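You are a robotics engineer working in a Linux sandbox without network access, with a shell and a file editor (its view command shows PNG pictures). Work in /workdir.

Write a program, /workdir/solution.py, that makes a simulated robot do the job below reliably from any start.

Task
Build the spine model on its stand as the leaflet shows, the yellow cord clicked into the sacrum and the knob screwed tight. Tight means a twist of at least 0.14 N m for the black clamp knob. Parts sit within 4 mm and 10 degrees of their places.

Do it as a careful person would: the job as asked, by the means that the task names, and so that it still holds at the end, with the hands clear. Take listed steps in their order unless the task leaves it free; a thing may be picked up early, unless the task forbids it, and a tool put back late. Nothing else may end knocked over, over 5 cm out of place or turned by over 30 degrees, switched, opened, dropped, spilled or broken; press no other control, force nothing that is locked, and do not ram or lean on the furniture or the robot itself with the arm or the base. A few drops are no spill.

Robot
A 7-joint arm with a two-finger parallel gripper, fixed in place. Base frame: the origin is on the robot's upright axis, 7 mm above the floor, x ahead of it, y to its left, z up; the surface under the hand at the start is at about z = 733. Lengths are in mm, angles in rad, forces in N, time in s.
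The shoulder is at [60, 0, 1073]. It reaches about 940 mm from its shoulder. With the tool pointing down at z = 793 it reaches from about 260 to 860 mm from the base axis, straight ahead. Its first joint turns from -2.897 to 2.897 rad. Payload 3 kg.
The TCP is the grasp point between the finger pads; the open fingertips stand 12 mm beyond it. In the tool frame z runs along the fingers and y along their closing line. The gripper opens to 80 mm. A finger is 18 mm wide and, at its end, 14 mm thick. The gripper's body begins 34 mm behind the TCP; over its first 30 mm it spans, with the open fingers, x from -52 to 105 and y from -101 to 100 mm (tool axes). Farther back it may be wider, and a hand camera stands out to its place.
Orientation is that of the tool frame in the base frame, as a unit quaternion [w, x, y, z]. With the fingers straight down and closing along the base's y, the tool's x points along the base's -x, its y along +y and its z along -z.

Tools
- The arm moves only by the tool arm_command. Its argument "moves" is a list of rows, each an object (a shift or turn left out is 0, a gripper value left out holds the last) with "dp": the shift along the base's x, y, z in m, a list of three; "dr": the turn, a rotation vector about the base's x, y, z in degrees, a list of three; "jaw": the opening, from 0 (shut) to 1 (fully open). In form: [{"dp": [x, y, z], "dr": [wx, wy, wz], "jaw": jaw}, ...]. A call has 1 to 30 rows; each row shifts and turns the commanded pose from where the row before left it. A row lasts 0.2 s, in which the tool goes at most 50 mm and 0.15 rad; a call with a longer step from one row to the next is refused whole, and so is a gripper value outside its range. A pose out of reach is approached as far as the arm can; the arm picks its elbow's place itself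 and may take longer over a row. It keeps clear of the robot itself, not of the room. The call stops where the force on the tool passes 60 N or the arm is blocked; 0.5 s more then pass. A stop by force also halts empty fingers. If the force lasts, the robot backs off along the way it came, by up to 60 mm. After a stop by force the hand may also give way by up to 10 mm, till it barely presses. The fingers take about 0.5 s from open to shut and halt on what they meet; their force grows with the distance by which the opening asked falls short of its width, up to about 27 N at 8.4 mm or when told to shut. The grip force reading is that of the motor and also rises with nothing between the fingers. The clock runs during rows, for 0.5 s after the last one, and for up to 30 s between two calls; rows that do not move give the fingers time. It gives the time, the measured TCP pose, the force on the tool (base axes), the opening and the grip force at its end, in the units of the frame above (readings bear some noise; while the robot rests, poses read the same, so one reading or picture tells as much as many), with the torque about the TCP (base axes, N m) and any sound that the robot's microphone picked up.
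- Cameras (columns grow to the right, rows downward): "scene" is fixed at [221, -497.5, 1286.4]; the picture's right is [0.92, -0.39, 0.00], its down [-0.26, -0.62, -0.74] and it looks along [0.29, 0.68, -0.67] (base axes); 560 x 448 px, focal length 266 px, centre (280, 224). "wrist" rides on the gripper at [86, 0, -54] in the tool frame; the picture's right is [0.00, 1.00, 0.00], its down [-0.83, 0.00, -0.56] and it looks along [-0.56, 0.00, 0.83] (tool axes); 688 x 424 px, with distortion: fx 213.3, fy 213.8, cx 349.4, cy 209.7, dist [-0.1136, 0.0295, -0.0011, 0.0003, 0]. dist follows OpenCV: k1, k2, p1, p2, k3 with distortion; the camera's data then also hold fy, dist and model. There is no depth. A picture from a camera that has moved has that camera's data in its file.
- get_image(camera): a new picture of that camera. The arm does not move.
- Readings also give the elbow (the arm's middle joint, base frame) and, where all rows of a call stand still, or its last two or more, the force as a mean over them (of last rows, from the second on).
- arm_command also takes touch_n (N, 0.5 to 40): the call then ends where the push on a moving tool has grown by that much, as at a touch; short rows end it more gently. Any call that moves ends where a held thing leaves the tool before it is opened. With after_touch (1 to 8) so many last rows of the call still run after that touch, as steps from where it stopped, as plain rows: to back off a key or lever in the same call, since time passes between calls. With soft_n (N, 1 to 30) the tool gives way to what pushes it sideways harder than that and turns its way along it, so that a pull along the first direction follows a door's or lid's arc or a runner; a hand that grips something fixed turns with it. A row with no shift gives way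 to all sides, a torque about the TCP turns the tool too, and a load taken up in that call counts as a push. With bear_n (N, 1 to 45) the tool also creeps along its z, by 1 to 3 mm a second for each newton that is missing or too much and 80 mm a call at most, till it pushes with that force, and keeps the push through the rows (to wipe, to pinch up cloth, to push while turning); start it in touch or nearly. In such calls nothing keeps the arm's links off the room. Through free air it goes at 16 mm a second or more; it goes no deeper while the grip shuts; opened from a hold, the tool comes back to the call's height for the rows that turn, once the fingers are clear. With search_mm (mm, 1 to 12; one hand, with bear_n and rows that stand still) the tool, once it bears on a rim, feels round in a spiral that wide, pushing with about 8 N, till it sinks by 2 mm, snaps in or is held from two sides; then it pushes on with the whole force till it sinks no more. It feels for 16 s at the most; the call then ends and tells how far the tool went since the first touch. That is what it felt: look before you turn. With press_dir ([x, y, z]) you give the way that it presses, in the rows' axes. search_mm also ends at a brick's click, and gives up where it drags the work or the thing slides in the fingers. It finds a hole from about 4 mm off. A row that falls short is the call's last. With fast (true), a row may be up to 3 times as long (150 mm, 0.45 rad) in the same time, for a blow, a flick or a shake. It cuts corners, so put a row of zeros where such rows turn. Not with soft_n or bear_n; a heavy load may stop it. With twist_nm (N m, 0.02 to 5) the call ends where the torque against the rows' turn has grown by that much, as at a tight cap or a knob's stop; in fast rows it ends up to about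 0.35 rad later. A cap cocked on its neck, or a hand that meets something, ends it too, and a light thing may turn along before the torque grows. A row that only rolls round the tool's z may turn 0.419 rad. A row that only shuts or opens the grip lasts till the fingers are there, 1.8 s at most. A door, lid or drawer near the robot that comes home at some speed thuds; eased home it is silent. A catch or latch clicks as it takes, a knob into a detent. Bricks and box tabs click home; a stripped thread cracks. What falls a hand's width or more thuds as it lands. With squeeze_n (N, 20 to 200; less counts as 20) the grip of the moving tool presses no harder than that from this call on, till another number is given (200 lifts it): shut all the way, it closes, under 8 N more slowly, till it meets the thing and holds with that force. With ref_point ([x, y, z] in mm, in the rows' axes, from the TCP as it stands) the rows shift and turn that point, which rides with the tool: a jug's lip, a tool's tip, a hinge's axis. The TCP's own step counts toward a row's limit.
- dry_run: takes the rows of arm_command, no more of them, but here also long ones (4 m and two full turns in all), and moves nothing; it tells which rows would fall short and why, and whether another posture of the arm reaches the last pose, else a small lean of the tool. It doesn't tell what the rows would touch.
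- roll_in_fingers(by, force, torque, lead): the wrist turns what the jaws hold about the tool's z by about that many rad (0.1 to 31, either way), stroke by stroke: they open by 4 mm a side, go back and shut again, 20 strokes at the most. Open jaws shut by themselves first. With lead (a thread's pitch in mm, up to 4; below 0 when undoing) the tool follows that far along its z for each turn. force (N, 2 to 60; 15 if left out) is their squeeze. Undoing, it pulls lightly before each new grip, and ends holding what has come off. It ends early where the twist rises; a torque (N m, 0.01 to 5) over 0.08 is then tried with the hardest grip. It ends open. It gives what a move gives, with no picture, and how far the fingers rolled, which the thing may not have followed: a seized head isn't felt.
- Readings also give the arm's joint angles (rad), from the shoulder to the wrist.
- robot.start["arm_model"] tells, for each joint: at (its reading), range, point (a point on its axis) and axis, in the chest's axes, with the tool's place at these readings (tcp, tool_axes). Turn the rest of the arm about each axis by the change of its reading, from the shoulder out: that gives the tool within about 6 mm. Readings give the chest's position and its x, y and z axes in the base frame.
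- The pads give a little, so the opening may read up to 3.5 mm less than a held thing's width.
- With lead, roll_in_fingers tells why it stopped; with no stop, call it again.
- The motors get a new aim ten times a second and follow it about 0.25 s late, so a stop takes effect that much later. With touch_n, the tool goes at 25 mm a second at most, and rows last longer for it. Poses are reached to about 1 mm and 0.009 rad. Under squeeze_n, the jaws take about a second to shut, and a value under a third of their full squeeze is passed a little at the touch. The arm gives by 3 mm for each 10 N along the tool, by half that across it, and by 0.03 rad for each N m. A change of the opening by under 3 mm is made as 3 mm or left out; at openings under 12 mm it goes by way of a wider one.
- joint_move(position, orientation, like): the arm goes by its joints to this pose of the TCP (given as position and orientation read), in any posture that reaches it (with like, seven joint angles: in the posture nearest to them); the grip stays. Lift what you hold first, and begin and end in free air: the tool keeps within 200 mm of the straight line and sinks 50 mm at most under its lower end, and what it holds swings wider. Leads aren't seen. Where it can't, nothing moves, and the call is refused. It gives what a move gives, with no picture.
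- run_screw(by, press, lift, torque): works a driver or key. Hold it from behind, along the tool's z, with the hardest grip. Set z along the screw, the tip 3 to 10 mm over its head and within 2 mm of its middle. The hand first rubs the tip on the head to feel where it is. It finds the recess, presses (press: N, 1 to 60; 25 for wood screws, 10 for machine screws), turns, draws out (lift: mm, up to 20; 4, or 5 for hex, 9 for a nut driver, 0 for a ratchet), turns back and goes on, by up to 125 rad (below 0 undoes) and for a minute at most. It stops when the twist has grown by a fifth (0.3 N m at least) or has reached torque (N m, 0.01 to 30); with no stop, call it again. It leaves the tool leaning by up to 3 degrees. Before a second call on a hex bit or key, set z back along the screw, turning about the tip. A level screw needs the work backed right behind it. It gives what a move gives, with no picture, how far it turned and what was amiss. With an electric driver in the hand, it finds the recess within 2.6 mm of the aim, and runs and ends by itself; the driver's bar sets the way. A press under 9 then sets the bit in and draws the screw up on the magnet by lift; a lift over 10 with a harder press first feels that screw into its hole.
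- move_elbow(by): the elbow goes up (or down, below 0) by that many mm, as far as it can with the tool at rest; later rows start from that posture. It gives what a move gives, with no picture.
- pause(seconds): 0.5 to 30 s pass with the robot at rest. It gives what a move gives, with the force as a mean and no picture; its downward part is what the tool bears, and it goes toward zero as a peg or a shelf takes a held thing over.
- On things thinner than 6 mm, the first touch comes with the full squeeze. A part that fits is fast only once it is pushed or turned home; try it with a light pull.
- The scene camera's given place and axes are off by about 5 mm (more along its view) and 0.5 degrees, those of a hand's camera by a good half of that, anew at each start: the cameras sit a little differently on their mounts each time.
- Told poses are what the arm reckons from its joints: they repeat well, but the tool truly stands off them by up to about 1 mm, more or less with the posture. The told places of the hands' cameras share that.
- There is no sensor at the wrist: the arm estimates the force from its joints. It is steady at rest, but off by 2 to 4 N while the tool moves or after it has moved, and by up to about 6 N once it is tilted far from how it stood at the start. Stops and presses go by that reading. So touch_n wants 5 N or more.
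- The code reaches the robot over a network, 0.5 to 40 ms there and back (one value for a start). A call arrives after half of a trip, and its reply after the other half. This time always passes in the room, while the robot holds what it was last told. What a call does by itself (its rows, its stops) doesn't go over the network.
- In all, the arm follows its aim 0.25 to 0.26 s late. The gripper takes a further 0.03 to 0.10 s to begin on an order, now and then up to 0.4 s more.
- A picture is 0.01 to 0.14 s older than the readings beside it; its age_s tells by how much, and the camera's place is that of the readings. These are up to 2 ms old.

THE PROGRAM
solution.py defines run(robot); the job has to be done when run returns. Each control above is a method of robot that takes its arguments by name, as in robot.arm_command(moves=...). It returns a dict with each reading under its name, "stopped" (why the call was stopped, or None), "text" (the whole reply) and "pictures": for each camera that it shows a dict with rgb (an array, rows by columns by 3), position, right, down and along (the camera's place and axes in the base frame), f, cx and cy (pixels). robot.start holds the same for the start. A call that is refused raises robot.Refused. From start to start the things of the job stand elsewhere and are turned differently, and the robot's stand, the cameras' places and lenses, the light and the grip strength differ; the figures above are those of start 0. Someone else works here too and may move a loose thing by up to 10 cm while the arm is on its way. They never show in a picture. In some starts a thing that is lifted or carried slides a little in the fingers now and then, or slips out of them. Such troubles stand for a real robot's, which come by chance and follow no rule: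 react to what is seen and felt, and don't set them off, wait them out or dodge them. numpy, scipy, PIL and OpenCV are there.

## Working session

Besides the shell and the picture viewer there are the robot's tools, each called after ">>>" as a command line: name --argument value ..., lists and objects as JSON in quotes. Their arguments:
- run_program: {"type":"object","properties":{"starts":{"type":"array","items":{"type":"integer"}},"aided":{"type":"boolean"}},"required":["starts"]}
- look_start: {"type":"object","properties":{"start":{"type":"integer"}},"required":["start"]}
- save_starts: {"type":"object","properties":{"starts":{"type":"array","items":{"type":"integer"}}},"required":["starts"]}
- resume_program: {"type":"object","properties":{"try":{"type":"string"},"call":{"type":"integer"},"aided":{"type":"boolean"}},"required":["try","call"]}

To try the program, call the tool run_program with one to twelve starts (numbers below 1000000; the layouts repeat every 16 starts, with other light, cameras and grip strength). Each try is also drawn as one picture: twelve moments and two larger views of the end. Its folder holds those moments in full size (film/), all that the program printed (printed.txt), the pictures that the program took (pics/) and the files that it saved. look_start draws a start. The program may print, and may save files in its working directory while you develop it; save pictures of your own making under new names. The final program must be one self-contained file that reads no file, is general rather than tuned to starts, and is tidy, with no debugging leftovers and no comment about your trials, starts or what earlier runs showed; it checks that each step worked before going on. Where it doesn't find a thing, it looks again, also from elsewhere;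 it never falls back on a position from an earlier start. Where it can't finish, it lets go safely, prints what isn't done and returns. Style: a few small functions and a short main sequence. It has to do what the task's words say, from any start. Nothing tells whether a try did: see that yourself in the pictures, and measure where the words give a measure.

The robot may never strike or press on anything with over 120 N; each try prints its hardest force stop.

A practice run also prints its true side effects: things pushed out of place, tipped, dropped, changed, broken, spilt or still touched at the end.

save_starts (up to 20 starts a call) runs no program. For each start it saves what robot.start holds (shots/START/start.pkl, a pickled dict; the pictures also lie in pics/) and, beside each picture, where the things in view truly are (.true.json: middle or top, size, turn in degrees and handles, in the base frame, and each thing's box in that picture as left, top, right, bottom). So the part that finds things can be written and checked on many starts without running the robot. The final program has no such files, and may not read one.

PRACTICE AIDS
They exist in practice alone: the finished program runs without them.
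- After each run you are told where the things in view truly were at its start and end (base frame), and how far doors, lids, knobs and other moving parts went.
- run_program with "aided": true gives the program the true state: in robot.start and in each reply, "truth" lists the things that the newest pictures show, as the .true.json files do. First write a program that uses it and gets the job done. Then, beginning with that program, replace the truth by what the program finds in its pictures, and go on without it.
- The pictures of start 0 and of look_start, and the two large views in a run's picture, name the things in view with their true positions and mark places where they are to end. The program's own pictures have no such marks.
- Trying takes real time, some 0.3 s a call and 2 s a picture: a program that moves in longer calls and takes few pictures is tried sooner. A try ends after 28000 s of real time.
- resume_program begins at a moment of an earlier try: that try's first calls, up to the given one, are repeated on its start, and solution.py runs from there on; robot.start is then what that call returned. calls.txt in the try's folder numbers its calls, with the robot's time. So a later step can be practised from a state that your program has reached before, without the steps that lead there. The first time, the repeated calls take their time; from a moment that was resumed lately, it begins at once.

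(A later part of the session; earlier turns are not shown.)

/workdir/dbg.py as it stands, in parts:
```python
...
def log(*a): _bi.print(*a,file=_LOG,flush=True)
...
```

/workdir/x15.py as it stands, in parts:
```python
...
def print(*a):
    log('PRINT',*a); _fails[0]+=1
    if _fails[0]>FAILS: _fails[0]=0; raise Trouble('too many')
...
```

```bash
cd /workdir && cat src/h_find.py src/f_plan.py src/d_arm.py
```

```text
def feel_height(arm, bench, point):
    """The true height of a surface that is believed to be at a point, by the shut fingertips."""
    arm.jaws(0)
    azimuth = bearing(point - arm.chain.shoulder)
    pose = go_to(arm, bench, (hand_pose(point + UP * 40, azimuth + yaw) for yaw in (0, 45, -45, 90, -90, 135)))
    if pose is None or arm.line(shifted(pose, UP * -52), 1.8, touch_n=7):
        raise Trouble("nothing was felt where the pictures showed it")
    height = arm.pose[2, 3] - 12
    arm.line(pose)
    arm.jaws(80)
    log('felt', point, height)
    return height


def measure_rod(arm, bench):
    """Feel the rod's height, which gives the kit's scale, and see where exactly it stands."""
    felt_at = bench.tip
    scale = (feel_height(arm, bench, felt_at) - bench.z) / ROD_HEIGHT
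    set_stand(bench, np.array([*felt_at[:2], bench.z + HEIGHT["stand"] * scale, bench.stand.yaw, scale]))
    pictures = look_round(arm, bench, bench.tip, 4)
    set_stand(bench, rod_seen(bench, pictures, find_stand(bench, pictures, bench.stand.at, 240, [0, 1, 3])))
    if apart(felt_at, bench.tip) > 15:
        raise Trouble("the stand has been moved")


def plate_seen(bench, pictures, turned=0.0):
    """The stand's place, yaw and scale by its plate, and the share of the plate's edge that was found."""
    values, share = fit_outline(pictures, plate_model(), [*bench.stand.at, bench.stand.yaw + turned, bench.scale],
                                [0, 1, 3], (12, 6, 3, 2))
    log('stand', values[:2] - bench.tip[:2], round(values[3] - bench.stand.yaw, 1), round(share, 2))
    return values, share


def rod_seen(bench, pictures, plate):
    """The same values with the exact place of the rod, as measured while enough of it is bare."""
    bare = min(bench.tip[2] - bench.stack_top() - bench.height("vertebra") - 1, 60)
    if bare > 35:
        model = pole_model(ROD_RADIUS * bench.scale, np.linspace(3, bare, 30))
        tips = Grid([*plate[:2], bench.tip[2]], 2.4, 0.8).points.reshape(-1, 3)
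        rod, share = fit_outline(pictures, model, best_fit(pictures, model, ([*tip, 0, 0] for tip in tips)),
                                 [0, 1], (1.5, 1.0, 0.8))
        log('rod', rod[:2] - plate[:2], rod[:2] - bench.tip[:2], round(share, 2))
        if share > 0.3:
            bench.rod_offset = rod[:2] - plate[:2]
    return np.append(plate[:2] + bench.rod_offset, plate[2:])


def check_stand(arm, bench):
    """Look at the light stand from all sides and note where it is now; returns the pictures."""
    for _ in range(3):
        before, pictures = bench.tip, look_round(arm, bench, bench.tip, 4)
        plate, share = plate_seen(bench, pictures)
        if share < 0.4:
            plate = find_stand(bench, pictures, bench.stand.at, 240, [0, 1, 3])
        set_stand(bench, rod_seen(bench, pictures, plate))
        if apart(before, bench.tip) < 10:
            return pictures
    raise Trouble("the stand does not keep its place")


def prepare(arm):
    """Survey the table, calibrate the camera and measure the rod; all again if that fails."""
    for radius in (600, 560, 640, 520, 600):
        bench, arm.mount = None, np.eye(4)
        try:
            bench, pictures = survey(arm, radius)
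            spot = free_spots(arm, bench, bench.posts(), bench.stand.at)[0]
            level = feel_height(arm, bench, spot) + bench.height("stand")
            set_stand(bench, np.array([*bench.stand.at[:2], level, bench.stand.yaw, bench.scale]))
            calibrate(arm, bench, pictures)
            measure_rod(arm, bench)
            draw_stand_in(arm, bench)
            return bench
        except Trouble as trouble:
            print(f"Looking again: {trouble}.")
            if bench:
                rise(arm, bench)
    raise Trouble("the kit could not be made out")


def measure_cord(arm, bench, guess):
    """The upright cord whose top is near the guess, or None."""
    pictures = look_round(arm, bench, guess, 3)
    values, share = fit_pole(pictures, guess, CORD_RADIUS * bench.scale, np.geomspace(16, 170, 30), [0, 1, 3, 4])
    log('cord', guess, values[:3], values[3:] * 230, share)
    cord = Part("cord", values[:3])
    return cord if share > 0.5 and shows(bench, pictures, cord) else None


def look_at(arm, bench, part, again=True):
    """Look closely at a part, twice if it is on its side, and note its exact pose; tells whether it is there."""
    if part.posture == ("cord", 0):
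        found = measure_cord(arm, bench, part.at)
    elif part.posture == ("cord", "leaning") and bench.propped(part):
        found = part  # it will be laid flat and measured then
    else:
        large = part.name == "cord" or part.posture == ("vertebra", 90)
        face = bench.ground(bench.middle(part)) + UP * (110 if large else bench.height(part.name))
        picture = look_from(arm, bench, over(arm, face, (130, 200, 300, 400)))
        guess = Part(part.name, bench.ground(face) + UP * bench.height(part.name))
        found = picture and examine(bench, picture, guess, bench.propped(part))
    log('look_at', part, found)
    if not found:
        return False
    part.name, part.at, part.yaw, part.tilt = found.name, found.at, found.yaw, found.tilt
    return look_at(arm, bench, part, False) if again and abs(part.tilt) == 90 else True


def search(arm, bench, radii=RADII):
    """Look over the whole table again, and note where the loose things are now."""
    rise(arm, bench)
    take_stock(arm, bench, overview(arm, bench.z + 390, radii[0])[0], radii[1:3])


def find(arm, bench, name):
    """The farthest loose part of that name, or a fallen one that may be it, freshly measured."""
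    for attempt in range(len(RADII)):
        if attempt:
            search(arm, bench, np.roll(RADII, attempt - 1))
        alike = [part for part in bench.loose if part.name == name or part.kind == kind_of(name) == "vertebra"]
        for part in sorted(alike, key=lambda p: (p.name != name, p.name in VERTEBRAE, -np.hypot(*p.at[:2]))):
            there = look_at(arm, bench, part)
            if there and (part.name == name or part.tilt):
                return part
            if not there and not attempt:
                break
    raise Trouble(f"the {name} was not found")


# ---------------------------------------------------------------- getting about

SAFE_GAP, ROOMY_GAP = 2.0, 15.0
# Where the hand may leave the table's airspace: so far toward the robot, so far to the left.
EXITS = [[(0, 0), (60, 0), (130, 0), (220, 0)],
         [(back, side) for back in (-70, 0, 90, 200) for side in (-170, -80, 80, 170)] + [(-80, 0), (-160, 0)]]


@dataclass
class Way:
    """Poses from low over the table up to travelling height, and the joint angles up there."""
    poses: list
    joints: np.ndarray
    cost: float


def gap_cost(gap):
    return np.inf if gap < SAFE_GAP else max(ROOMY_GAP - gap, 0) ** 2 / 30


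def rise_needed(bench, pose, carried):
    """How far under travelling height the hand is; up there all that it carries clears the rod."""
    hang = max(radius - pose[2, :3] @ (x, y, z) for x, y, z, radius in carried)
    return max(bench.tip[2] + 45 + hang - pose[2, 3], 0)


def way_up(chain, bench, joints, poses, posts, opening, load=()):
    """The clearest way through these poses and on upward, from one of these postures, or None.

    The load counts only past the given poses, where it has come free."""
    posts = posts[np.hypot(*(posts[:, :2] - poses[0][:2, 3]).T) - posts[:, 2] < 650]
    fingers, given, last = finger_balls(opening), len(poses), poses[-1]
    if len(joints):
        joints = joints[chain.clearance(joints, posts, fingers) >= SAFE_GAP]
    if not len(joints):
        return None
    carried = fingers + list(load)
    rise = rise_needed(bench, last, carried)
    radial = turn("z", bearing(last[:3, 3] - chain.shoulder))
    best = Way([], joints[0], np.inf)
    for exits in EXITS:
        shifts = [radial @ [-back, side, rise] for back, side in exits]
        paths = np.array([poses + [shifted(last, shift * (k / 16) ** 2) for k in range(2, 17)] for shift in shifts])
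        steps, possible = chain.follow(np.repeat(joints, len(exits), 0), np.tile(paths, (len(joints), 1, 1, 1)))
        for index in np.flatnonzero(possible):
            swivel, elbow = np.abs(steps[index, :, 2:4]).max(0)
            cost = swivel ** 2 + 12 * max(elbow - 2.8, 0) + np.hypot(*exits[index % len(exits)]) / 300
            if cost >= best.cost:
                continue
            low = chain.clearance(steps[index, :given], posts, fingers).min()
            high = chain.clearance(steps[index, given:], posts, carried)
            cost += gap_cost(low) / 2 + gap_cost(high.min()) / 2 + gap_cost(high[3:].min())
            if cost < best.cost:
                best = Way([*poses, paths[index % len(exits), -1]], steps[index, -1], cost)
        if best.cost < 3:
            break
    return best if best.poses else None


def way_to(chain, bench, poses, posts, opening, load=()):
    joints = chain.postures(poses[-1], (0, 0.35, -0.35, 0.8, -0.8, 1.3, -1.3))
    if len(joints):
        steps, possible = chain.follow(joints, np.tile(poses[::-1], (len(joints), 1, 1, 1)))
        joints = steps[possible, -1]
    return way_up(chain, bench, joints, poses, posts, opening, load)


def rise(arm, bench):
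    """Go up to travelling height; a hand that is hemmed in feels its way up, or else toward easier reach."""
    free = True
    for _ in range(20):
        if rise_needed(bench, arm.pose, finger_balls(arm.opening) + arm.load) < 3:
            return
        way = free and way_up(arm.chain, bench, arm.joints[None], [arm.pose], bench.posts(), arm.opening, arm.load)
        level, outward = arm.pose[2, 3], (arm.pose[:3, 3] - arm.chain.shoulder) * [1, 1, 0]
        free = arm.line(way.poses[-1]) if way else arm.shift(UP * 25, 5, touch_n=20)
        if arm.pose[2, 3] < level + 2:
            arm.shift(unit(unit(outward) * 480 - outward) * 15, 3, touch_n=8)
    raise Trouble("the way up is not free")


def line_is_clear(arm, bench, poses):
    """Whether the hand can go straight to the first pose, and then on through the others."""
    path = np.array([[*poses_between(arm.pose, poses[0], 30), *poses]])
    (steps,), (possible,) = arm.chain.follow(arm.joints[None], path)
    posts, fingers = bench.posts(), finger_balls(arm.opening)
    gaps = arm.chain.clearance(steps[:30], posts, fingers + arm.load)
    return (possible and np.abs(steps[29:, 2]).max() < 0.6
            and gaps.min() >= max(min(ROOMY_GAP, gaps[0], gaps[-1]), SAFE_GAP)
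            and arm.chain.clearance(steps[30:], posts, fingers).min() >= SAFE_GAP)


def travel(arm, bench, way):
    """Go to the highest of a way's given poses: straight if that is clear, else over the top."""
    if not line_is_clear(arm, bench, way.poses[-2::-1]):
        rise(arm, bench)
        if not arm.swing(way.poses[-1], way.joints):
            raise Trouble("the arm was stopped on its way across")
    if not arm.line(way.poses[-2]):
        raise Trouble("the arm was stopped on its way")


def go_to(arm, bench, poses):
    """Go to the first of these poses that is well clear of everything; returns it, or None."""
    posts = bench.posts()
    for pose in poses:
        way = way_to(arm.chain, bench, [pose], posts, arm.opening, arm.load)
        if way and way.cost < 2:
            travel(arm, bench, way)
            return pose
    return None


def look_from(arm, bench, poses):
    return None if go_to(arm, bench, poses) is None else arm.picture()


def camera_at(position, yaw, lean):
    pose = hand_pose(position, yaw, lean)
    return shifted(pose, pose[:3, :3] @ [-86, 0, 54])


def over(arm, point, distances):
    """Poses that put the camera straight over a point, those with the least turning first."""
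    azimuth = bearing(point - arm.chain.shoulder)
    now = bearing(arm.pose[:3, 1]) - 90 - bearing(arm.pose[:3, 3] - arm.chain.shoulder)
    yaws = sorted(range(-90, 181, 45), key=lambda yaw: abs(wrap(yaw - now)) + abs(yaw) / 2)
    for distance, lean, yaw in product(distances, (20, 35), yaws):
        yield camera_at(point + UP * distance, azimuth + yaw, lean)


def look_round(arm, bench, tip, count):
    """Pictures of a pole's tip from so many sides, a quarter turn apart."""
    azimuth, pictures = bearing(tip - arm.chain.shoulder), []
    for side in (-90, 0, 90, 180)[::1 if arm.joints[6] > -0.8 else -1]:
        yaws = azimuth + side + np.array([0, 20, -20])
        pictures += filter(None, [look_from(arm, bench, (
            camera_at(tip + turn("z", yaw) @ [-45, 0, height], yaw, lean)
            for height, lean, yaw in product((75, 110, 150), (0, -12, 20), yaws)))])
        if len(pictures) == count:
            break
    if len(pictures) < 2:
        raise Trouble("there is no room to look from two sides")
    return pictures


# ---------------------------------------------------------------- the robot

class Arm:
    """The robot's controls, with its newest readings."""

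    def __init__(self, robot):
        self.robot, self.chain = robot, Chain(robot.start)
        self.mount, self.sounds = np.eye(4), ""
        self.load = []  # balls that cover the held part
        self.note(robot.start)

    def note(self, reply):
        w, x, y, z = reply["orientation"]
        self.pose = pose_of(reply["position"], Rotation.from_quat([x, y, z, w]).as_matrix())
        self.joints, self.opening = np.array(reply["joint angles"]), reply["gripper_width"]
        self.sounds += str(reply.get("heard", ""))
        self.reply = reply
        return reply

    def send(self, rows, **options):
        return self.note(self.robot.arm_command(moves=rows, **options))

    def line(self, goal, step=40.0, radians=0.14, **options):
        """Move straight to a pose, so far each row; tells whether nothing stopped the move."""
        shift, twist = difference(self.pose, goal)
        count = 1 + int(max(np.linalg.norm(shift) / step, np.linalg.norm(twist) / radians))
        row = {"dp": (shift / count / 1000).tolist(), "dr": np.degrees(twist / count).tolist()}
        return not any(self.send([row] * min(30, count - done), **options)["stopped"]
                       for done in range(0, count, 30))

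    def shift(self, by, step=40.0, **options):
        return self.line(shifted(self.pose, by), step, **options)

    def settle(self, goal, point=(0, 0, 0), within=0.35, rounds=5):
        """Bring a point that rides with the tool exactly over its place at the goal."""
        self.line(goal, 20)
        for done in range(rounds):
            miss = (place(goal, point) - place(self.pose, point)) * [1, 1, done < 2]
            askew = np.degrees(np.linalg.norm(difference(self.pose, goal)[1])) > 0.6
            if np.linalg.norm(miss * [1, 1, 0.5]) < within and not askew:
                break
            self.line(goal if askew else shifted(self.pose, miss))

    def swing(self, goal, joints, halvings=3):
        """Move by the joints, in shorter legs where the robot finds no way at once."""
        x, y, z, w = Rotation.from_matrix(goal[:3, :3]).as_quat().tolist()
        try:
            return not self.note(self.robot.joint_move(
                position=goal[:3, 3].tolist(), orientation=[w, x, y, z], like=joints.tolist()))["stopped"]
        except self.robot.Refused as refusal:
            log('REFUSED', refusal, goal[:3, 3], joints)
            if not halvings:
                return self.line(goal, touch_n=12)
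        half = (self.joints + joints) / 2
        via = self.chain.frames(half[None])[0, 6]
        via[2, 3] = max(via[2, 3], min(self.pose[2, 3], goal[2, 3]))
        return self.swing(via, half, halvings - 1) and self.swing(goal, joints, halvings - 1)

    def roll(self, degrees, step=23.0, **options):
        """Turn the hand clockwise about its own axis; tells whether nothing stopped it."""
        count = 1 + int(abs(degrees) / step)
        return not self.send([{"dr": (self.pose[:3, 2] * degrees / count).tolist()}] * count, **options)["stopped"]

    def jaws(self, opening):
        self.send([{"jaw": float(np.clip(opening / 80, 0, 1))}])

    def picture(self):
        data = self.robot.get_image(camera="wrist")["pictures"]["wrist"]
        return Picture(data, self.pose, self.opening, self.mount)
```

```bash
cd /workdir && cat src/c_vis.py src/g_survey.py
```

```text
# ---------------------------------------------------------------- pictures

class Picture:
    """A hand camera picture in log colours: red over green, blue over green, brightness."""

    def __init__(self, data, tool, opening, mount):
        self.data, self.tool, self.mount = data, tool, mount
        axes = np.array([data["right"], data["down"], data["along"]], float).T
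        self.told = pose_of(data["position"], axes)
        rgb = cv2.GaussianBlur(np.asarray(data["rgb"], np.float32), (0, 0), 0.6)
        self.grey = rgb.mean(-1)
        red, green, blue = np.log(rgb + 4).transpose(2, 0, 1)
        self.colour = np.dstack([red - green, blue - green, (red + green + blue) / 3])
        self.rgb = rgb
        self.free = np.ones_like(self.grey)  # 0 where the view is blocked
        self.hide_hand(opening)

    @property
    def camera(self):
        """The camera's pose, corrected by the error of its mount as far as it is known."""
        return self.told @ self.mount

    def hide(self, corners):
        cv2.fillConvexPoly(self.free, cv2.convexHull(self.project(corners).astype(np.int32)), 0)

    def hide_hand(self, opening):
        self.free[int(self.project(place(self.tool, [20, 0, -31]))[1]):] = 0
        for side in (-1, 1):
            self.hide(place(self.tool, [(x, side * (opening / 2 + out), z) for x in (-13, 13)
                                        for out, z in ((-2, 15), (19, 15), (36, -15), (36, -34), (-2, -34))]))

    def without(self, posts, level):
        """A copy that leaves out upright posts (x, y, radius, top) as far as they stand over a level."""
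        other = copy(self)
        other.free = self.free.copy()
        for x, y, radius, top in posts:
            if top > level + 8:
                other.hide(np.vstack([circle(8) * (radius + 2) + [x, y, z] for z in np.linspace(level, top, 6)]))
        return other

    def project(self, points):
        camera, data = self.camera, self.data
        local = (np.asarray(points, float) - camera[:3, 3]) @ camera[:3, :3]
        x, y = np.moveaxis(np.clip(local[..., :2] / np.maximum(local[..., 2:], 1), -4, 4), -1, 0)
        k1, k2, p1, p2, k3 = data["dist"]
        r2 = x * x + y * y
        gain = 1 + r2 * (k1 + r2 * (k2 + r2 * k3))
        u = x * gain + 2 * p1 * x * y + p2 * (r2 + 2 * x * x)
        v = y * gain + 2 * p2 * x * y + p1 * (r2 + 2 * y * y)
        return np.stack([data["f"] * u + data["cx"], data["fy"] * v + data["cy"]], -1)

    def rays(self, mask):
        """Directions in the room of a few hundred of a mask's pixels."""
        data, pixels = self.data, np.argwhere(mask * self.free)[:, None, ::-1] * 1.0
        if not len(pixels):
            return np.empty((0, 3))
        lens = np.array([[data["f"], 0, data["cx"]], [0, data["fy"], data["cy"]], [0, 0, 1]])
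        flat = cv2.undistortPointsIter(pixels[::1 + len(pixels) // 900], lens, np.array(data["dist"]),
                                       None, None, (cv2.TERM_CRITERIA_COUNT, 30, 0))
        return unit(np.insert(flat[:, 0], 2, 1, axis=1) @ self.camera[:3, :3].T)

    def sample(self, image, points):
        """An image's values at rows of points in the room, and which of those are in view."""
        pixels = self.project(points).astype(np.float32)
        values = cv2.remap(image, pixels, None, cv2.INTER_CUBIC, borderMode=cv2.BORDER_REPLICATE)
        return values, cv2.remap(self.free, pixels, None, cv2.INTER_NEAREST) > 0


class Grid:
    """A level square of points, to look at pictures from straight above."""

    def __init__(self, centre, half, step):
        self.step = step
        ticks = np.arange(-round(half / step), round(half / step) + 1) * step
        x, y = np.meshgrid(ticks, ticks)
        self.points = np.dstack([x, y, 0 * x]) + centre
        self.radius = np.hypot(x, y)

    def merge(self, pictures, images, favour=8):
        """The mean of one image per picture, in favour of the steepest views."""
        total, weights = 0.0, 1e-9
        for picture, image in zip(pictures, images):
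            values, seen = picture.sample(image.astype(np.float32), self.points)
            weight = seen * np.abs(unit(picture.camera[:3, 3] - self.points)[..., 2]) ** favour
            total, weights = total + values * weight, weights + weight
        return total / weights

    def ring_mean(self, values, inner, outer):
        """At each point, the mean of the values between two distances from it."""
        distance = Grid(np.zeros(3), outer, self.step).radius
        ring = (distance >= inner) & (distance < outer)
        return cv2.filter2D(values, -1, ring / ring.sum())


def colour_mask(picture, table, name, shade=0.12):
    """Where a picture has the named colour; colours are judged against the table's nearby."""
    colour = (picture.colour - table).astype(np.float32)
    bare = np.linalg.norm(cv2.blur(colour, (3, 3))[..., :2], axis=-1) < 0.085
    if name == "table":
        return bare
    nearby = cv2.blur(colour * (bare * picture.free)[..., None], (121, 121)) + UP * 1e-3 * np.median(colour[..., 2])
    red, blue, light = colour.transpose(2, 0, 1) - nearby.transpose(2, 0, 1) / (
        cv2.blur(bare * picture.free, (121, 121)) + 1e-3)
    masks = {"bone": (red > 0.12) & (red < 0.5) & (red - blue > 0.05) & (blue > -0.3) & (light > -shade),
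             "grey": (blue > 0.06) & (blue - red > -0.01) & (light > -shade),
             "red": (red > 0.55) & (red + blue / 3 > 0.5),
             "yellow": (blue < -0.35) & (red > 0.12) & (red < 0.6),
             "dark": (light < np.minimum(3 * (blue - red), -0.15)) & (red + blue - light > 0.35) & (red < 0.4)}
    return masks[name]


def filled(mask, area):
    """The mask without its holes of less than that many cells."""
    labels, _ = ndimage.label(~mask)
    return mask | (np.bincount(labels.ravel()) < area)[labels]


def largest(mask):
    labels, count = ndimage.label(mask)
    if not count:
        raise Trouble("the pictures do not show what was looked for")
    return labels == 1 + np.argmax(np.bincount(labels.ravel())[1:])


def blobs(grid, mask):
    """Middle, inner radius and area of each patch that is thicker than a bone's spurs."""
    depth = ndimage.distance_transform_edt(filled(mask, 170 / grid.step ** 2)) * grid.step
    cores, count = ndimage.label(depth >= 9)
    distance, nearest = ndimage.distance_transform_edt(cores == 0, return_indices=True)
    labels = cores[tuple(nearest)] * (distance * grid.step < 9)
    for label in range(1, count + 1):
        inside = labels == label
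        radius = depth[inside].max()
        core = inside & (depth > radius - 2.5)
        yield grid.points[core].mean(0), radius, inside.sum() * grid.step ** 2


def find_hole(picture, guess, reach, radius=3.7):
    """The middle of the dark hole in a level face near the guess, or None."""
    grid = Grid(guess, reach + radius + 6, 0.25)
    grey, seen = picture.sample(picture.grey, grid.points)
    inner = grid.ring_mean(grey, 0, radius - 0.7)
    outer, square = (grid.ring_mean(image, radius + 1, radius + 4) for image in (grey, grey ** 2))
    score = (outer - inner - np.sqrt(np.maximum(square - outer ** 2, 0))) / (outer + 1)
    best = np.unravel_index(np.argmax(score * seen * (grid.radius <= reach)), score.shape)
    if score[best] < 0.08 or not seen[best] or grid.radius[best] > reach:
        return None
    darkness = np.clip(((outer[best] - grey) / (outer[best] - inner[best]) - 0.3) / 0.3, 0, 1)
    centre = grid.points[best]
    for _ in range(3):
        weight = darkness * (np.linalg.norm(grid.points - centre, axis=-1) < radius + 1.3)
        centre = np.tensordot(weight, grid.points, 2) / weight.sum()
    return centre


def edge_profiles(picture, points, normals, offsets):
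    """How sharply the colour changes at these offsets across an outline; 0 where hidden."""
    lines = points[:, None] + normals[:, None] * np.asarray(offsets)[:, None]
    per_mm = np.linalg.norm(picture.project(points + normals) - picture.project(points), axis=-1)
    half = (normals * 0.7 / np.maximum(per_mm, 0.1)[:, None])[:, None]
    (inner, seen), (outer, also) = (picture.sample(picture.rgb, lines + s * half) for s in (-1, 1))
    return np.linalg.norm(inner - outer, axis=-1) * (seen & also).all(1, keepdims=True)


def outline_score(pictures, model, values):
    """How much of an edge there is, on average, along a model's outline."""
    return np.mean([np.sqrt(edge_profiles(picture, *model(values, picture), [0.0])).mean()
                    for picture in pictures])


def fit_outline(pictures, model, values, free, reaches=(3.0, 1.5, 1.0)):
    """Adjust the free values till the model's outline lies on the edges in the pictures.

    Returns the values and the share of the visible outline that found its edge."""
    values = np.array(values, float)

    def changed(numbers):
        trial = values.copy()
        trial[free] = numbers
        return trial

    def misses(numbers):
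        return np.concatenate([
            ((picture.project(model(changed(numbers), picture)[0]) - pixels) * across).sum(1)[found]
            for picture, (pixels, across, found, _) in zip(pictures, edges)])

    for reach in reaches:
        edges = [nearest_edges(picture, *model(values, picture), reach) for picture in pictures]
        if sum(found.sum() for _, _, found, _ in edges) < 12:
            return values, 0.0
        result = least_squares(misses, values[free], loss="cauchy", f_scale=0.4, x_scale="jac",
                               max_nfev=12)
        values = changed(result.x)
    return values, (np.abs(result.fun) < 0.8).sum() / sum(seen.sum() for *_, seen in edges)


def nearest_edges(picture, points, normals, reach):
    """The strongest edge across each point of an outline, as pixels and pixel normals."""
    pixel_size = np.linalg.norm(points - picture.camera[:3, 3], axis=1).min() / picture.data["f"]
    offsets = np.linspace(-1, 1, 41) * max(reach, 1.5 * pixel_size)
    profiles = ndimage.gaussian_filter1d(edge_profiles(picture, points, normals, offsets), 1.5)
    best, seen = profiles.argmax(1), profiles.max(1) > 0
    found = (profiles.max(1) > 4) & (best > 0) & (best < len(offsets) - 1)
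    along = np.gradient(picture.project(points), axis=0)
    return (picture.project(points + normals * offsets[best, None]),
            unit(along[:, ::-1] * [1, -1]), found, seen)


def flat_model(points, normals, height=0.0):
    """A level outline, its near side that much lower; values: x, y, z, yaw and scale."""
    def model(values, picture):
        pose = upright(values[:3], values[3])
        rim, outward = place(pose, points * values[4]), normals @ pose[:3, :3].T
        near = ((picture.camera[:3, 3] - rim) * outward).sum(1) > 0
        return rim - np.outer(near, UP) * height * values[4], outward
    return model


def oval_model(name, height=0.0):
    """A part's top face or, given its height, its silhouette, which is all that the black knob shows."""
    wide, deep = OVAL[name]
    return flat_model(circle(72) * [wide, deep, 0], unit(circle(72) * [deep, wide, 0]),
                      HEIGHT[name] if name == "knob" else height)


def plate_model():
    """The stand's rounded plate, about the foot of its rod."""
    rim = circle(120) * 110
    core = np.clip(rim, [-50, -45, 0], [50, 45, 0])
    return flat_model(core + 25 * unit(rim - core) + [0, 10, 0], unit(rim - core), 13.0)


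def pole_model(radius, depths):
    """A pole's end and its flanks at these depths; values: its tip, and its two slopes."""
    def model(values, picture):
        axis = values[:3] - np.outer(depths, [values[3], values[4], 1.0])
        facing = turn("z", bearing(values[:3] - picture.camera[:3, 3]) - 90)
        side, end = np.tile(facing[:, 0], (len(depths), 1)), circle(24)[2:11] @ facing.T
        return (np.vstack([axis[::-1] + radius * side, values[:3] + 2.5 * end, axis - radius * side]),
                np.vstack([side, end, -side]))
    return model


def best_fit(pictures, model, trials):
    return max(map(np.array, trials), key=lambda values: outline_score(pictures, model, values))


def fit_pole(pictures, guess, radius, depths, free):
    """The tip and slopes of the pole that ends near the guess, and the share of edges found."""
    model, end = pole_model(radius, depths), pole_model(radius, [])
    values = best_fit(pictures, model, ([*at, 0, 0] for at in Grid(guess, 8, 0.8).points.reshape(-1, 3)))
    values, _ = fit_outline(pictures, model, values, free, (1.5, 1.0))
    levels = np.arange(-7, 12.1, 0.25)
    scores = np.array([outline_score(pictures, end, values + [0, 0, z, 0, 0]) for z in levels])
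    values[2] += levels[np.argmax(scores[:-20] - np.maximum(scores[10:-10], scores[20:]))]
    return fit_outline(pictures, model, values, free, (0.8,))


# ---------------------------------------------------------------- looking round

TABLE_MIDDLE, TABLE_HALF = (550, 0), 950  # the square that is searched
RADII = (600, 440, 660, 520)              # of the arcs from which it is seen


def overview(arm, height, radius):
    """Pictures of the whole table from high above, and the table's colour."""
    def shoot(azimuth):
        pose = hand_pose(turn("z", azimuth) @ [radius, 0, 0] + [*arm.chain.shoulder[:2], height], azimuth, 12)
        if not arm.swing(pose, arm.chain.postures(pose, [0])[0]):
            raise Trouble("the arm was stopped while looking round")
        return arm.picture()

    def is_table(picture, azimuth, distance):
        spot = turn("z", azimuth) @ [distance, 0, 0] + [*arm.chain.shoulder[:2], height - 390]
        bare, seen = picture.sample(colour_mask(picture, colour, "table").astype(np.float32),
                                    Grid(spot, 80, 8).points)
        return (bare * seen).sum() > 0.3 * seen.sum()

    arm.shift(UP * max(height - arm.pose[2, 3], 0))
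    pictures = [arm.picture(), shoot(0)]
    colour = np.median(pictures[1].colour[30:250, 170:520].reshape(-1, 3), axis=0)
    for side in (-1, 1):
        pictures.append(shoot(side * 20))
        for azimuth in (side * 40, side * 60):
            if not any(is_table(pictures[-1], azimuth + side * 15, radius + more) for more in (0, 200)):
                break
            pictures.append(shoot(azimuth))
    return pictures, colour


def survey(arm, radius):
    """Find the table, the stand and every part, roughly."""
    pictures, colour = overview(arm, arm.chain.floor + 390, radius)
    bench = Bench(colour, arm.chain.floor)
    map_table(bench, pictures, Grid([*TABLE_MIDDLE, bench.z], 1300, 4.0))
    set_stand(bench, find_stand(bench, pictures, TABLE_MIDDLE, TABLE_HALF, [0, 1, 2, 3, 4]))
    take_stock(arm, bench, pictures, [other for other in RADII if other != radius][:2])
    if "cord" in bench.missing() or bench.missing().total() > 2:
        raise Trouble("could not make out every " + ", ".join(bench.missing()))
    return bench, pictures


def list_parts(bench, pictures):
    """Note all loose parts that can be made out in the pictures; returns the doubtful ones."""
    pictures = [picture.without(bench.model_posts(), bench.stand.at[2]) for picture in pictures]
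    cord = "cord" not in bench.built and find_cord(bench, pictures)
    bench.loose = [cord] if cord else [part for part in bench.loose if part.name == "cord"]
    if bench.loose:
        pictures = [picture.without(bench.posts_of(bench.loose[0])[:1], bench.z + 20) for picture in pictures]
    spotted = spot_parts(bench, pictures, TABLE_MIDDLE, TABLE_HALF)
    spotted += filter(None, [find_knob(bench, pictures, TABLE_MIDDLE, TABLE_HALF)])
    doubtful = []
    for part in spotted:
        if all(apart(part.at, other.at) > 22 or other.name == "cord" for other in bench.loose):
            found = locate_in(bench, pictures, part)
            (bench.loose if found else doubtful).append(found or part)
    log('parts', [p.name[:4] for p in bench.loose], doubtful)
    return doubtful


def take_stock(arm, bench, pictures, radii):
    """Note the loose parts, and add pictures from further arcs as long as some are missing."""
    doubtful = list_parts(bench, pictures)
    for radius in radii:
        if bench.missing():
            pictures += overview(arm, bench.z + 390, radius)[0]
            doubtful = list_parts(bench, pictures)
    needed = [part for part in doubtful if part.kind in bench.missing()]
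    bench.loose = needed + [part for part in bench.loose
                            if part.name == "cord" or all(apart(part.at, other.at) > 22 for other in needed)]


def set_stand(bench, values):
    bench.stand, bench.scale = Part("stand", values[:3], values[3]), values[4]
    bench.z = values[2] - bench.height("stand")
    bench.tip = np.append(values[:2], bench.z + ROD_HEIGHT * bench.scale)
    for part in bench.loose:
        if not part.tilt:
            part.at = bench.ground(part.at) + UP * bench.height(part.name)


def calibrate(arm, bench, pictures):
    """Look at a disc from all sides, then find the camera's true place from the holes seen."""
    discs = [part for part in bench.loose if part.kind == "disc"]
    tall = [bench.stand] + [part for part in bench.loose if part.name == "cord"]
    disc = max(discs, key=lambda d: min(240, *(apart(d.at, t.at) for t in tall))
               - 0.5 * abs(apart(d.at, arm.chain.shoulder) - 480))
    azimuth = bearing(disc.at - arm.chain.shoulder)
    for yaw, lean in ((-95, 0), (-5, 0), (0, 30), (90, 0), (170, 0)):
        pictures.append(look_from(arm, bench, (
            hand_pose(disc.at + UP * height, azimuth + yaw + aside, lean)
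            for height in (45, 80) for aside in (0, 20, -20))))
    pictures[:] = filter(None, pictures)
    for reach in (8.0, 2.5):
        adjust_mount(arm.mount, bench, pictures, reach)
    close = [p for p in pictures if np.linalg.norm(p.camera[:3, 3] - disc.at) < 220]
    holes = [find_hole(picture, disc.at, 2, 3.7 * bench.scale) for picture in close]
    log('disc', disc, bench.z, [h if h is None else h - disc.at for h in holes])
    if sum(hole is not None for hole in holes) < max(len(close) - 1, 3):
        raise Trouble("the disc that was looked at has been moved")
    set_stand(bench, find_stand(bench, pictures, bench.stand.at, 200, [0, 1, 3, 4]))


def adjust_mount(mount, bench, pictures, reach):
    """Fit the mount's error and the holes' places so that all sightings agree."""
    parts = [part for part in bench.loose if part.kind in ("disc", "vertebra", "sacrum")]
    sightings = []
    for picture in pictures:
        holes = [(index, find_hole(picture, part.at, reach, 3.7 * bench.scale))
                 for index, part in enumerate(parts) if views_of([picture], part.at, 10, 0.6)]
        holes = [(index, hole) for index, hole in holes if hole is not None]
        if holes:
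            indices, points = map(np.array, zip(*holes))
            doubt = np.hypot(0.2, 60 / np.linalg.norm(points - picture.camera[:3, 3], axis=1))
            sightings.append((picture, indices, picture.project(points), doubt[:, None]))
    before = np.array([part.at for part in parts])
    doubts = np.ravel([(15, 15, bench.height(part.name) / 20) for part in parts])

    def misses(numbers):
        mount[:] = pose_of(numbers[:3], Rotation.from_rotvec(numbers[3:6] / 500).as_matrix())
        points = before + numbers[6:].reshape(-1, 3)
        return np.concatenate([((picture.project(points[indices]) - pixels) / doubt).ravel()
                               for picture, indices, pixels, doubt in sightings]
                              + [numbers[:6] / 3, numbers[6:] / doubts])

    result = least_squares(misses, np.zeros(6 + before.size), loss="soft_l1", max_nfev=30)
    if np.median(np.abs(misses(result.x))) > 2:
        raise Trouble("the pictures do not agree with each other")
    for part, at in zip(parts, before + result.x[6:].reshape(-1, 3)):
        part.at = at
```

```bash
cd /workdir && cat dbg.py mk.sh x15.py base.py tq.py tz8.py rep.py ev.sh lg.sh; ls runs | tail -20
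```

```text
import pickle as _pk, time as _tm
np.set_printoptions(precision=2,suppress=True,linewidth=220)
_CALLS=[-1]; _PICS=[]; _LOG=open('log.txt','w'); _T0=_tm.time(); _TRUTH={}
import builtins as _bi
def log(*a): _bi.print(*a,file=_LOG,flush=True)
def _picture(self):
    _CALLS[0]+=1
    o=self.robot.get_image(camera="wrist"); data=o["pictures"]["wrist"]; _TRUTH['t']=o.get('truth')
    _PICS.append(dict(data={k:v for k,v in data.items() if k!='rgb'},tool=self.pose,opening=self.opening,mount=self.mount.copy(),truth=o.get('truth')))
    _pk.dump(_PICS,open('pics.pkl','wb')); log('   pic',len(_PICS)-1)
    p=Picture(data,self.pose,self.opening,self.mount); p.n=len(_PICS)-1
    return p
Arm.picture=_picture
_note=Arm.note
def _n(self,r):
    _CALLS[0]+=1
    _note(self,r)
    if r['time']>2500: raise RuntimeError('too long')
    extra={k:(v if not isinstance(v,str) else v[:70]) for k,v in r.items() if k not in('time','position','force','moment','gripper_width','finger_force','stopped','text','pictures','truth','orientation','joint angles','elbow','chest position','chest axes','arm_model','mean force') and not k.startswith('joints')}
    log("   >",_CALLS[0],r["time"],'(%d)'%(_tm.time()-_T0),r['position'],'F',r['force'],'Mz',r['moment'][2],'w',r['gripper_width'],'q',self.joints,extra or '')
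    return r
Arm.note=_n
def save(arm,bench):
    log('STEP',len(bench.built),'call',_CALLS[0])
    d={k:v for k,v in bench.__dict__.items()}; d['loose']=[p.__dict__ for p in bench.loose]; d['stand']=[bench.stand.__dict__]
    _pk.dump(d,open('bench.pkl','wb')); _pk.dump((d,arm.mount),open('state%d.pkl'%_CALLS[0],'wb'))
def restore(robot,run,call):
    arm=Arm(robot); d,m=_pk.load(open(f'/workdir/runs/{run}/state{call}.pkl','rb')); arm.mount[:]=m; _CALLS[0]=call
    d['loose']=[Part(**p) for p in d['loose']]; d['stand']=Part(**d['stand'][0]); return arm,Bench(**d)
def knob_truth():
    return [(t['name'][:5],[int(c) for c in t['centre']],int(t['yaw']),t['tilt']) for t in _TRUTH['t'] or [] if 'knob' in t['name'] or 'stand' in t['name']]
#!/bin/bash
# mk.sh ["settings" experiment.py]
cd /workdir; (cat src/*.py main.py dbg.py; echo "import os; $1"; [ -n "$2" ] && cat $2; cat x12.py) > solution.py; python3 -c "import ast;ast.parse(open('solution.py').read())"
_S=int(os.getcwd().split('start')[-1]); _rng=np.random.default_rng(_S+SEED); _dropped=set(); _put_on=put_on
def _truth(arm,name=None):
    if name: return [(t['centre'],int(t['yaw']),t['tilt']) for t in arm.reply.get('truth') or [] if name in t['name']]
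    arm.picture(); return [(t['name'][:8],[int(c) for c in t['centre']],int(t['yaw']),t['tilt']) for t in _TRUTH['t'] or [] if t['tilt']>3 and 'leaf' not in t['name']]
def put_on(arm,bench,hold):
    key=len(bench.built),hold.part.name
    if key not in _dropped and hold.part.name=='cord' and 'leancord' in DROP:
        _dropped.add(key)
        def poses():
            for _ in range(200):
                a=_rng.uniform(0,360); foot=bench.stand.at+turn('z',a)@[0,-_rng.uniform(110,190),0]+UP*15
                R=turn('z',a)@turn('x',-_rng.uniform(12,25))@turn('z',_rng.uniform(0,360))
                yield pose_of(foot+R[:,2]*bench.length('cord'),R)@hold.grip
        go_to(arm,bench,poses()); arm.jaws(80); arm.shift(UP*60); arm.jaws(0); log('DROPPED',hold.part.name,arm.pose[:3,3].round(),_truth(arm)); check_grip(arm,hold)
    if key not in _dropped and hold.part.name in DROP:
        _dropped.add(key); spot=free_spots(arm,bench,bench.posts(),np.array([600,200,0.]))[0]; az=bearing(spot-arm.chain.shoulder)
        h=HIGH+(200 if hold.part.name=='cord' else 0)
        go_to(arm,bench,(hand_pose(spot+UP*h,az+_rng.uniform(-60,60),np.clip(lean_of(arm.pose)+_rng.uniform(-1,1)*TILT,-50,65))@pose_of(0*UP,turn('x',_rng.uniform(-1,1)*TILT)) for _ in range(30)))
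        arm.jaws(80); arm.jaws(0); log('DROPPED',hold.part.name,arm.pose[:3,3].round(),_truth(arm)); check_grip(arm,hold)
    _put_on(arm,bench,hold)
_feed=feed
def feed(arm,bench,hold,*a):
    if hold.part.name=='cord':
        arm.picture(); log('CORD',[(t['centre'],t['yaw'],t['tilt']) for t in _TRUTH['t'] or [] if 'cord' in t['name']],place(arm.pose,hold.in_tool(UP*-bench.length('cord')/2)),bench.socket)
    _feed(arm,bench,hold,*a)
_fails=[0]
def print(*a):
    log('PRINT',*a); _fails[0]+=1
    if _fails[0]>FAILS: _fails[0]=0; raise Trouble('too many')
def _lay(arm,bench,name,goals):
    part=find(arm,bench,name); key=part.kind,part.tilt; old=RIGHTING.get(key); RIGHTING[key]=goals; g=GRIPS[part.kind]; GRIPS[part.kind]=FALLEN_GRIPS[part.kind,-180]
    hold=plan_righting(arm,bench,part,bench.posts(without=part)); GRIPS[part.kind]=g; RIGHTING[key]=old or []
    if hold: pick_up(arm,bench,hold); hold.opening=lambda m: 80; put_down(arm,bench,hold)
    log('LAID',name,bool(hold),_truth(arm))
def run(robot):
    arm=Arm(robot); bench=prepare(arm); draw_stand_in(arm,bench)
    ORDER[:]=[ORDER[i] for i in STEPS]+[n for i,n in enumerate(ORDER) if i not in STEPS]
    for name in list(ORDER[:len(STEPS)]):
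        _fails[0]=0
        try:
            for goals in LAY.get(name,[]): _lay(arm,bench,name,goals)
            do_step(arm,bench,name); bench.built.append(name); log('DONE',name,_truth(arm))
        except Trouble as t:
            log('FAILED',name,t,_truth(arm)); ORDER.append(ORDER.pop(len(bench.built)))
            if name=='sacrum': break
import glob,sys,time,pickle,json
exec(''.join(open(f).read() for f in sorted(glob.glob('src/*.py'))))
from mont import mont
np.set_printoptions(precision=2,suppress=True,linewidth=220)
def START(n): return pickle.load(open(f'shots/{n}/start.pkl','rb'))
def RUN(r):
    d=f'runs/{r}'; meta=pickle.load(open(d+'/pics.pkl','rb')); fs=sorted(glob.glob(d+'/pics/*wrist.png'),key=lambda f:int(f.split('/')[-1].split('_')[0]))[-len(meta):]
    mount=meta[-1]['mount'].copy(); pics=[]
    for k,(m,f) in enumerate(zip(meta,fs)):
        data=dict(m['data']); data['rgb']=cv2.imread(f)[:,:,::-1]
        p=Picture(data,m['tool'],m['opening'],mount); p.n=k; p.truth=m['truth']; p.file=f; pics.append(p)
    return pics
def BENCH(r):
    d=pickle.load(open(f'runs/{r}/bench.pkl','rb')); d['loose']=[Part(**p) for p in d['loose']]; d['stand']=Part(**d['stand'][0]); d['loose']=[p for p in d['loose'] if p.name!='holder']; d.pop('socket',0); d['socket_offset']=np.array([0,28,50])*d['scale']; return Bench(**d)
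def bgr(p): return np.ascontiguousarray(np.asarray(p.data['rgb'])[:,:,::-1])
def log(*a): print(*a)
class Lazy:
    "pictures of a run, loaded when asked for"
    def __init__(s,r):
        d=f'runs/{r}'; s.meta=pickle.load(open(d+'/pics.pkl','rb')); s.fs=sorted(glob.glob(d+'/pics/*wrist.png'),key=lambda f:int(f.split('/')[-1].split('_')[0]))[-len(s.meta):]; s.mount=s.meta[-2]['mount'].copy()
    def __len__(s): return len(s.meta)
    def __getitem__(s,k):
        if isinstance(k,slice): return [s[i] for i in range(len(s))[k]]
        m=s.meta[k]; data=dict(m['data']); data['rgb']=cv2.imread(s.fs[k])[:,:,::-1]
        p=Picture(data,m['tool'],m['opening'],s.mount); p.n=k; p.truth=m['truth']; p.file=s.fs[k]; return p
RUN=Lazy
from tf import *
def lines(r,pat,back=1):
    "pictures taken just before log lines that match"
    out=[];last=[]
    for l in open(f'runs/{r}/log.txt'):
        if l.startswith('   pic'): last.append(int(l.split()[1]))
        elif re.search(pat,l): out.append((last[-back:],l.strip()[:200]))
    return out
def tr(p,name): return [(t['centre'],t['yaw'],t['tilt']) for t in p.truth or [] if name in t['name']]
def STATE(r,call):
    d,m=pickle.load(open(f'runs/{r}/state{call}.pkl','rb')); d['loose']=[Part(**p) for p in d['loose']]; d['stand']=Part(**d['stand'][0]); d.pop('socket',0); return Bench(**d)
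def best_view(P,at,k0,k1):
    def sc(k):
        m=P.meta[k]; c=np.array(m['data']['position']); v=np.array(at)-c; d=np.linalg.norm(v); v=v/d
        return (v@np.array(m['data']['along'])>0.75)*(v@np.array(m['data']['down'])<0.3)*(-v[2])**3/d
    return max(range(k0,min(k1,len(P))),key=sc)
class FakeRobot:
    def __init__(s,n): s.start=START(n%16)
def ARM(n): return Arm(FakeRobot(n))
def short(p): return (p.name,[int(v) for v in p.at],round(float(p.yaw)),round(float(p.tilt)))
from tq import *
import base; L=[]; base.log=lambda *a: L.append(a)
def B(r):
    d=pickle.load(open(f'runs/{r}/bench.pkl','rb')); b=Bench(d['colour'],d['z'],d['scale'],d['outline']); s=d['stand'][0]; b.stand=Part('stand',s['at'],s['yaw']); b.tip=d['tip']; return b
def test(r,ks,ident=False,quiet=False):
    P=RUN(r); b=B(r)
    if ident: P.mount=np.eye(4)
    pics=[P[k] for k in ks]; t=time.time(); c=find_cord(b,pics); T=[x for p in pics for x in tr(p,'cord')]
    e=(b.middle(c)-T[-1][0]) if c and T else None
    if not quiet or c is None or c.tilt or (e is not None and np.hypot(*e[:2])>8): print(r,ks[0],len(ks),c and round(c.tilt),e,T and T[-1][2],L and L[-1][1:4],round(time.time()-t,1))
if __name__=='__main__':
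    for r in sorted(glob.glob('runs/016*')+glob.glob('runs/02[49]*')):
        r=r[5:]; ks=lines(r,'^(parts|felt)',20)[0][0]; test(r,ks,True,True)
    test('029_start92',lines('029_start92','^line',7)[1][0])
    for r in ('026_start10','026_start5','026_start13','027_start0','027_start5','027_start13','028_start0','028_start5','028_start13'):
        X=lines(r,'^(parts|DROPPED cord)',7); i=[j for j,x in enumerate(X) if 'DROPPED' in x[1]]
        if i: test(r,X[i[0]+1][0])
def rep(f,*pairs):
    f='src/'+f+'.py'; s=open(f).read()
    for a,b in zip(pairs[::2],pairs[1::2]):
        assert s.count(a)==1,(f,s.count(a),a[:60]); s=s.replace(a,b)
    open(f,'w').write(s)
def fn(f,name,text):
    "replace a top-level def/class"
    import re
    f='src/'+f+'.py'; s=open(f).read()
    m=re.search(r'^(def|class) '+name+r'\b.*?(?=^\S|\Z)',s,re.S|re.M); assert m,name
    s=s[:m.start()]+(text.strip('\n')+'\n\n\n' if text.strip() else '')+s[m.end():]; open(f,'w').write(s)
#!/bin/bash
# ev.sh RUN [extra regex]: events of the tries of a run
for d in /workdir/runs/$1_*; do echo "== $d"; grep -E "^(DROPPED|DONE|FAILED|KNOBON|TROUBLE|CRASH|LAID|CORD|[A-Za-z]*Error|$2)" $d/log.txt | sed -E 's/Part\(name=//g; s/np.float64//g; s/array//g; s/(\.[0-9]{2})[0-9]+/\1/g' | cut -c1-${3:-170}; done
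#!/bin/bash
# lg.sh run [regex]
grep -v '^   ' runs/$1/log.txt | grep -E "${2:-.}" | sed -E 's/Part\(name=//g; s/np.float64//g; s/at=array//g; s/array//g; s/([0-9]\.[0-9]{2})[0-9]+/\1/g; s/ +/ /g; s/[()]//g'
034_start9
035_start96
036_start97
044_start97
045_start100
045_start97
045_start98
045_start99
046_start101
046_start102
046_start103
046_start104
046_start105
046_start106
046_start107
046_start108
046_start109
046_start110
046_start113
046_start114
```

```bash
cd /workdir && cp -r src src_v8 && cat > tc1.py <<'E'
import glob,re,numpy as np
D=[]
for f in sorted(glob.glob('runs/0[34][0-9]_*/log.txt')):
    y=[float(l.split()[3]) for l in open(f) if l.startswith('tighten')]
    if len(y)>5:
        d=-np.diff(y); print(f[5:20],len(y),'max before the last 4',np.round(np.abs(d[:-4]).max(),1),'last',np.round(d[-5:],1))
E
python3 tc1.py; cat tf.py | head -40; cat tb4.py; cat tr6.py | head -40
```

```text
045_start100/lo 74 max before the last 4 1.2 last [ 0.3 -0.   0.2  3.9  2.6]
045_start97/log 78 max before the last 4 0.5 last [ 0.2 -0.3 -0.  -0.6  4.4]
045_start99/log 45 max before the last 4 0.9 last [ 0.1 -0.1 -0.1  0.1  0.2]
046_start101/lo 81 max before the last 4 0.5 last [-0.1 -0.1  0.1 -0.  -0. ]
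046_start102/lo 58 max before the last 4 0.4 last [-0.  -0.1 -0.2  0.5  0.4]
046_start103/lo 94 max before the last 4 0.6 last [-0.3  0.2  0.4 -0.2  0.1]
046_start105/lo 74 max before the last 4 0.7 last [ 0.2 -0.  -0.1  3.3  9.8]
046_start106/lo 93 max before the last 4 2.4 last [-0.1 -0.   0.2  0.2  0.1]
046_start107/lo 73 max before the last 4 1.2 last [ 0.3 -0.  -0.   2.3  5.1]
046_start109/lo 97 max before the last 4 3.9 last [-0.1 -0.   0.2  0.1 -0. ]
046_start110/lo 121 max before the last 4 0.6 last [-0.   0.5  5.4 10.3 10.2]
046_start114/lo 80 max before the last 4 1.0 last [-0.  -0.2 -0.1  0.3 -0.2]
from base import *
import re
def crop(p,at,half,size=300):
    c=p.project(np.array(at,float)); d=np.linalg.norm(np.array(at)-p.camera[:3,3]); r=half*213/d
    M=np.array([[size/2/r,0,size/2-c[0]*size/2/r],[0,size/2/r,size/2-c[1]*size/2/r]])
    return cv2.warpAffine(bgr(p),M,(size,size),flags=cv2.INTER_CUBIC)
if __name__=='__main__':
    for r in sorted(glob.glob('runs/0[12]*')):
        try: meta=pickle.load(open(r+'/pics.pkl','rb'))
        except Exception: continue
        seen={}
        for k,m in enumerate(meta):
            for t in m.get('truth') or []:
                if t.get('tilt',0)>20 and t['centre'][2]<800 and 'leaf' not in t['name']: seen.setdefault((t['name'],t['tilt'],tuple(int(c) for c in t['centre'])),[]).append(k)
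        sl=re.findall(r'the (.*) slipped',open(r+'/printed.txt').read())
        if seen or sl: print(r,sl,{k:(v[0],v[-1],len(v)) for k,v in seen.items()})
from tq import *
import base; base.log=lambda *a:None
from multiprocessing import Pool
R={}
for r in sorted(glob.glob('runs/02[49]*')+glob.glob('runs/03[0-6]*')+glob.glob('runs/04*')):
    st=sorted(int(f.split('state')[-1][:-4]) for f in glob.glob(r+'/state*.pkl'))
    if st:
        b=STATE(r[5:],st[0])
        if sorted(p.name for p in b.loose)==sorted(ORDER) and not b.built: R[int(r.split('start')[1])%16]=(r[5:],st[0])
def one(arg):
    lay,seed=arg; rng=np.random.default_rng(seed*16+lay); b=STATE(*R[lay]); a=ARM(lay); out=[]; t0=time.time(); b.socket_offset=np.array([0,28,50])*b.scale; b.fixed=list(b.fixed); worst=0
    for name in ORDER:
        b.tried=[]; p=max([p for p in b.loose if p.name==name],key=lambda p:np.hypot(*p.at[:2]))
        if seed and name!='cord':
            for _ in range(30):
                q=replace(p,at=p.at+turn('z',rng.uniform(0,360))@[rng.uniform(30,100),0,0],yaw=p.yaw+rng.uniform(-20,20))
                if gap_between(b.posts_of(q),b.posts(without=p))>3 and b.inside(q.at)>40: p.at,p.yaw=q.at,q.yaw; break
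        for _ in range(6):
            t=time.time()
            try: h=plan_next(a,b,p)
            except Trouble: out.append((name,round(apart(p.at,a.chain.shoulder)),[int(v) for v in p.at[:2]],round(p.yaw))); pickle.dump((lay,dict(b.__dict__,loose=[q.__dict__ for q in b.loose],stand=b.stand.__dict__),b.loose.index(p)),open(f'v/oor_{lay}_{seed}_{len(b.built)}.pkl','wb')); break
            finally: worst=max(worst,time.time()-t)
            if not h.goal: break
            h.part.at,h.part.yaw=h.goal.at,h.goal.yaw
        else: out.append((name,'loop'))
        b.loose.remove(p); b.built.append(name)
        if name=='cord': b.fixed.extend(b.posts_of(p)[1:])
    return lay,seed,round(time.time()-t0),round(worst),out
base.look_at=lambda *a:True
if __name__=='__main__':
    print(sorted(R))
    with Pool(2) as pool:
        for r in pool.imap(one,[(l,s) for s in eval(sys.argv[1]) for l in sorted(R)]):
            if r[-1] or r[-2]>20: print(*r,flush=True)
from tq import *
import base
def plan(b,part,n):
    arm=ARM(n); t0=time.time()
    for pl in (plan_fitting,plan_righting,plan_fetching):
        t0=time.time(); h=pl(arm,b,part,b.posts(without=part))
        print('  ',pl.__name__,'%.1fs'%(time.time()-t0),h and (h.margin,round(h.width),h.grip[:3,3],round(lean_of(h.to_part.poses[0])),round(lean_of(h.to_goal.poses[0])),round(h.to_part.cost,1),round(h.to_goal.cost,1),h.goal and short(h.goal)))
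def case(r,call,name,i,n):
    b=STATE(r,call); P=RUN(r); x=lines(r,"^look_at Part.name='%s"%name)[i]; at=np.array(eval(re.findall(r'array\((\[.*?\])',x[1])[0]))
    if name=='cord': at=at-turn('z',float(re.findall(r'yaw=np.float64\((.*?)\)',x[1])[0]))@[0,110,0]
    b.loose=[p for p in b.loose if apart(b.middle(p),at)>25 and p.name!=name]; f=examine(b,P[x[0][0]],Part(name,at),False); print(r,f and short(f))
    if f: b.loose.append(f); plan(b,f,n)
    return b,f
if __name__=='__main__':
  case('026_start10',1718,'L5',2,10)
  case('026_start10',1179,'cord',1,10)
  b,f=case('026_start0',102,'sacrum',1,0)
  for nm,tilt,h in (('sacrum',-90,28),('knob',-90,14),('knob',-180,9),('vertebra',90,18)):
    b.loose[-1]=f=b.centred(nm,np.array([520,420,b.z+h]),30,tilt); print(short(f)); plan(b,f,0)
```

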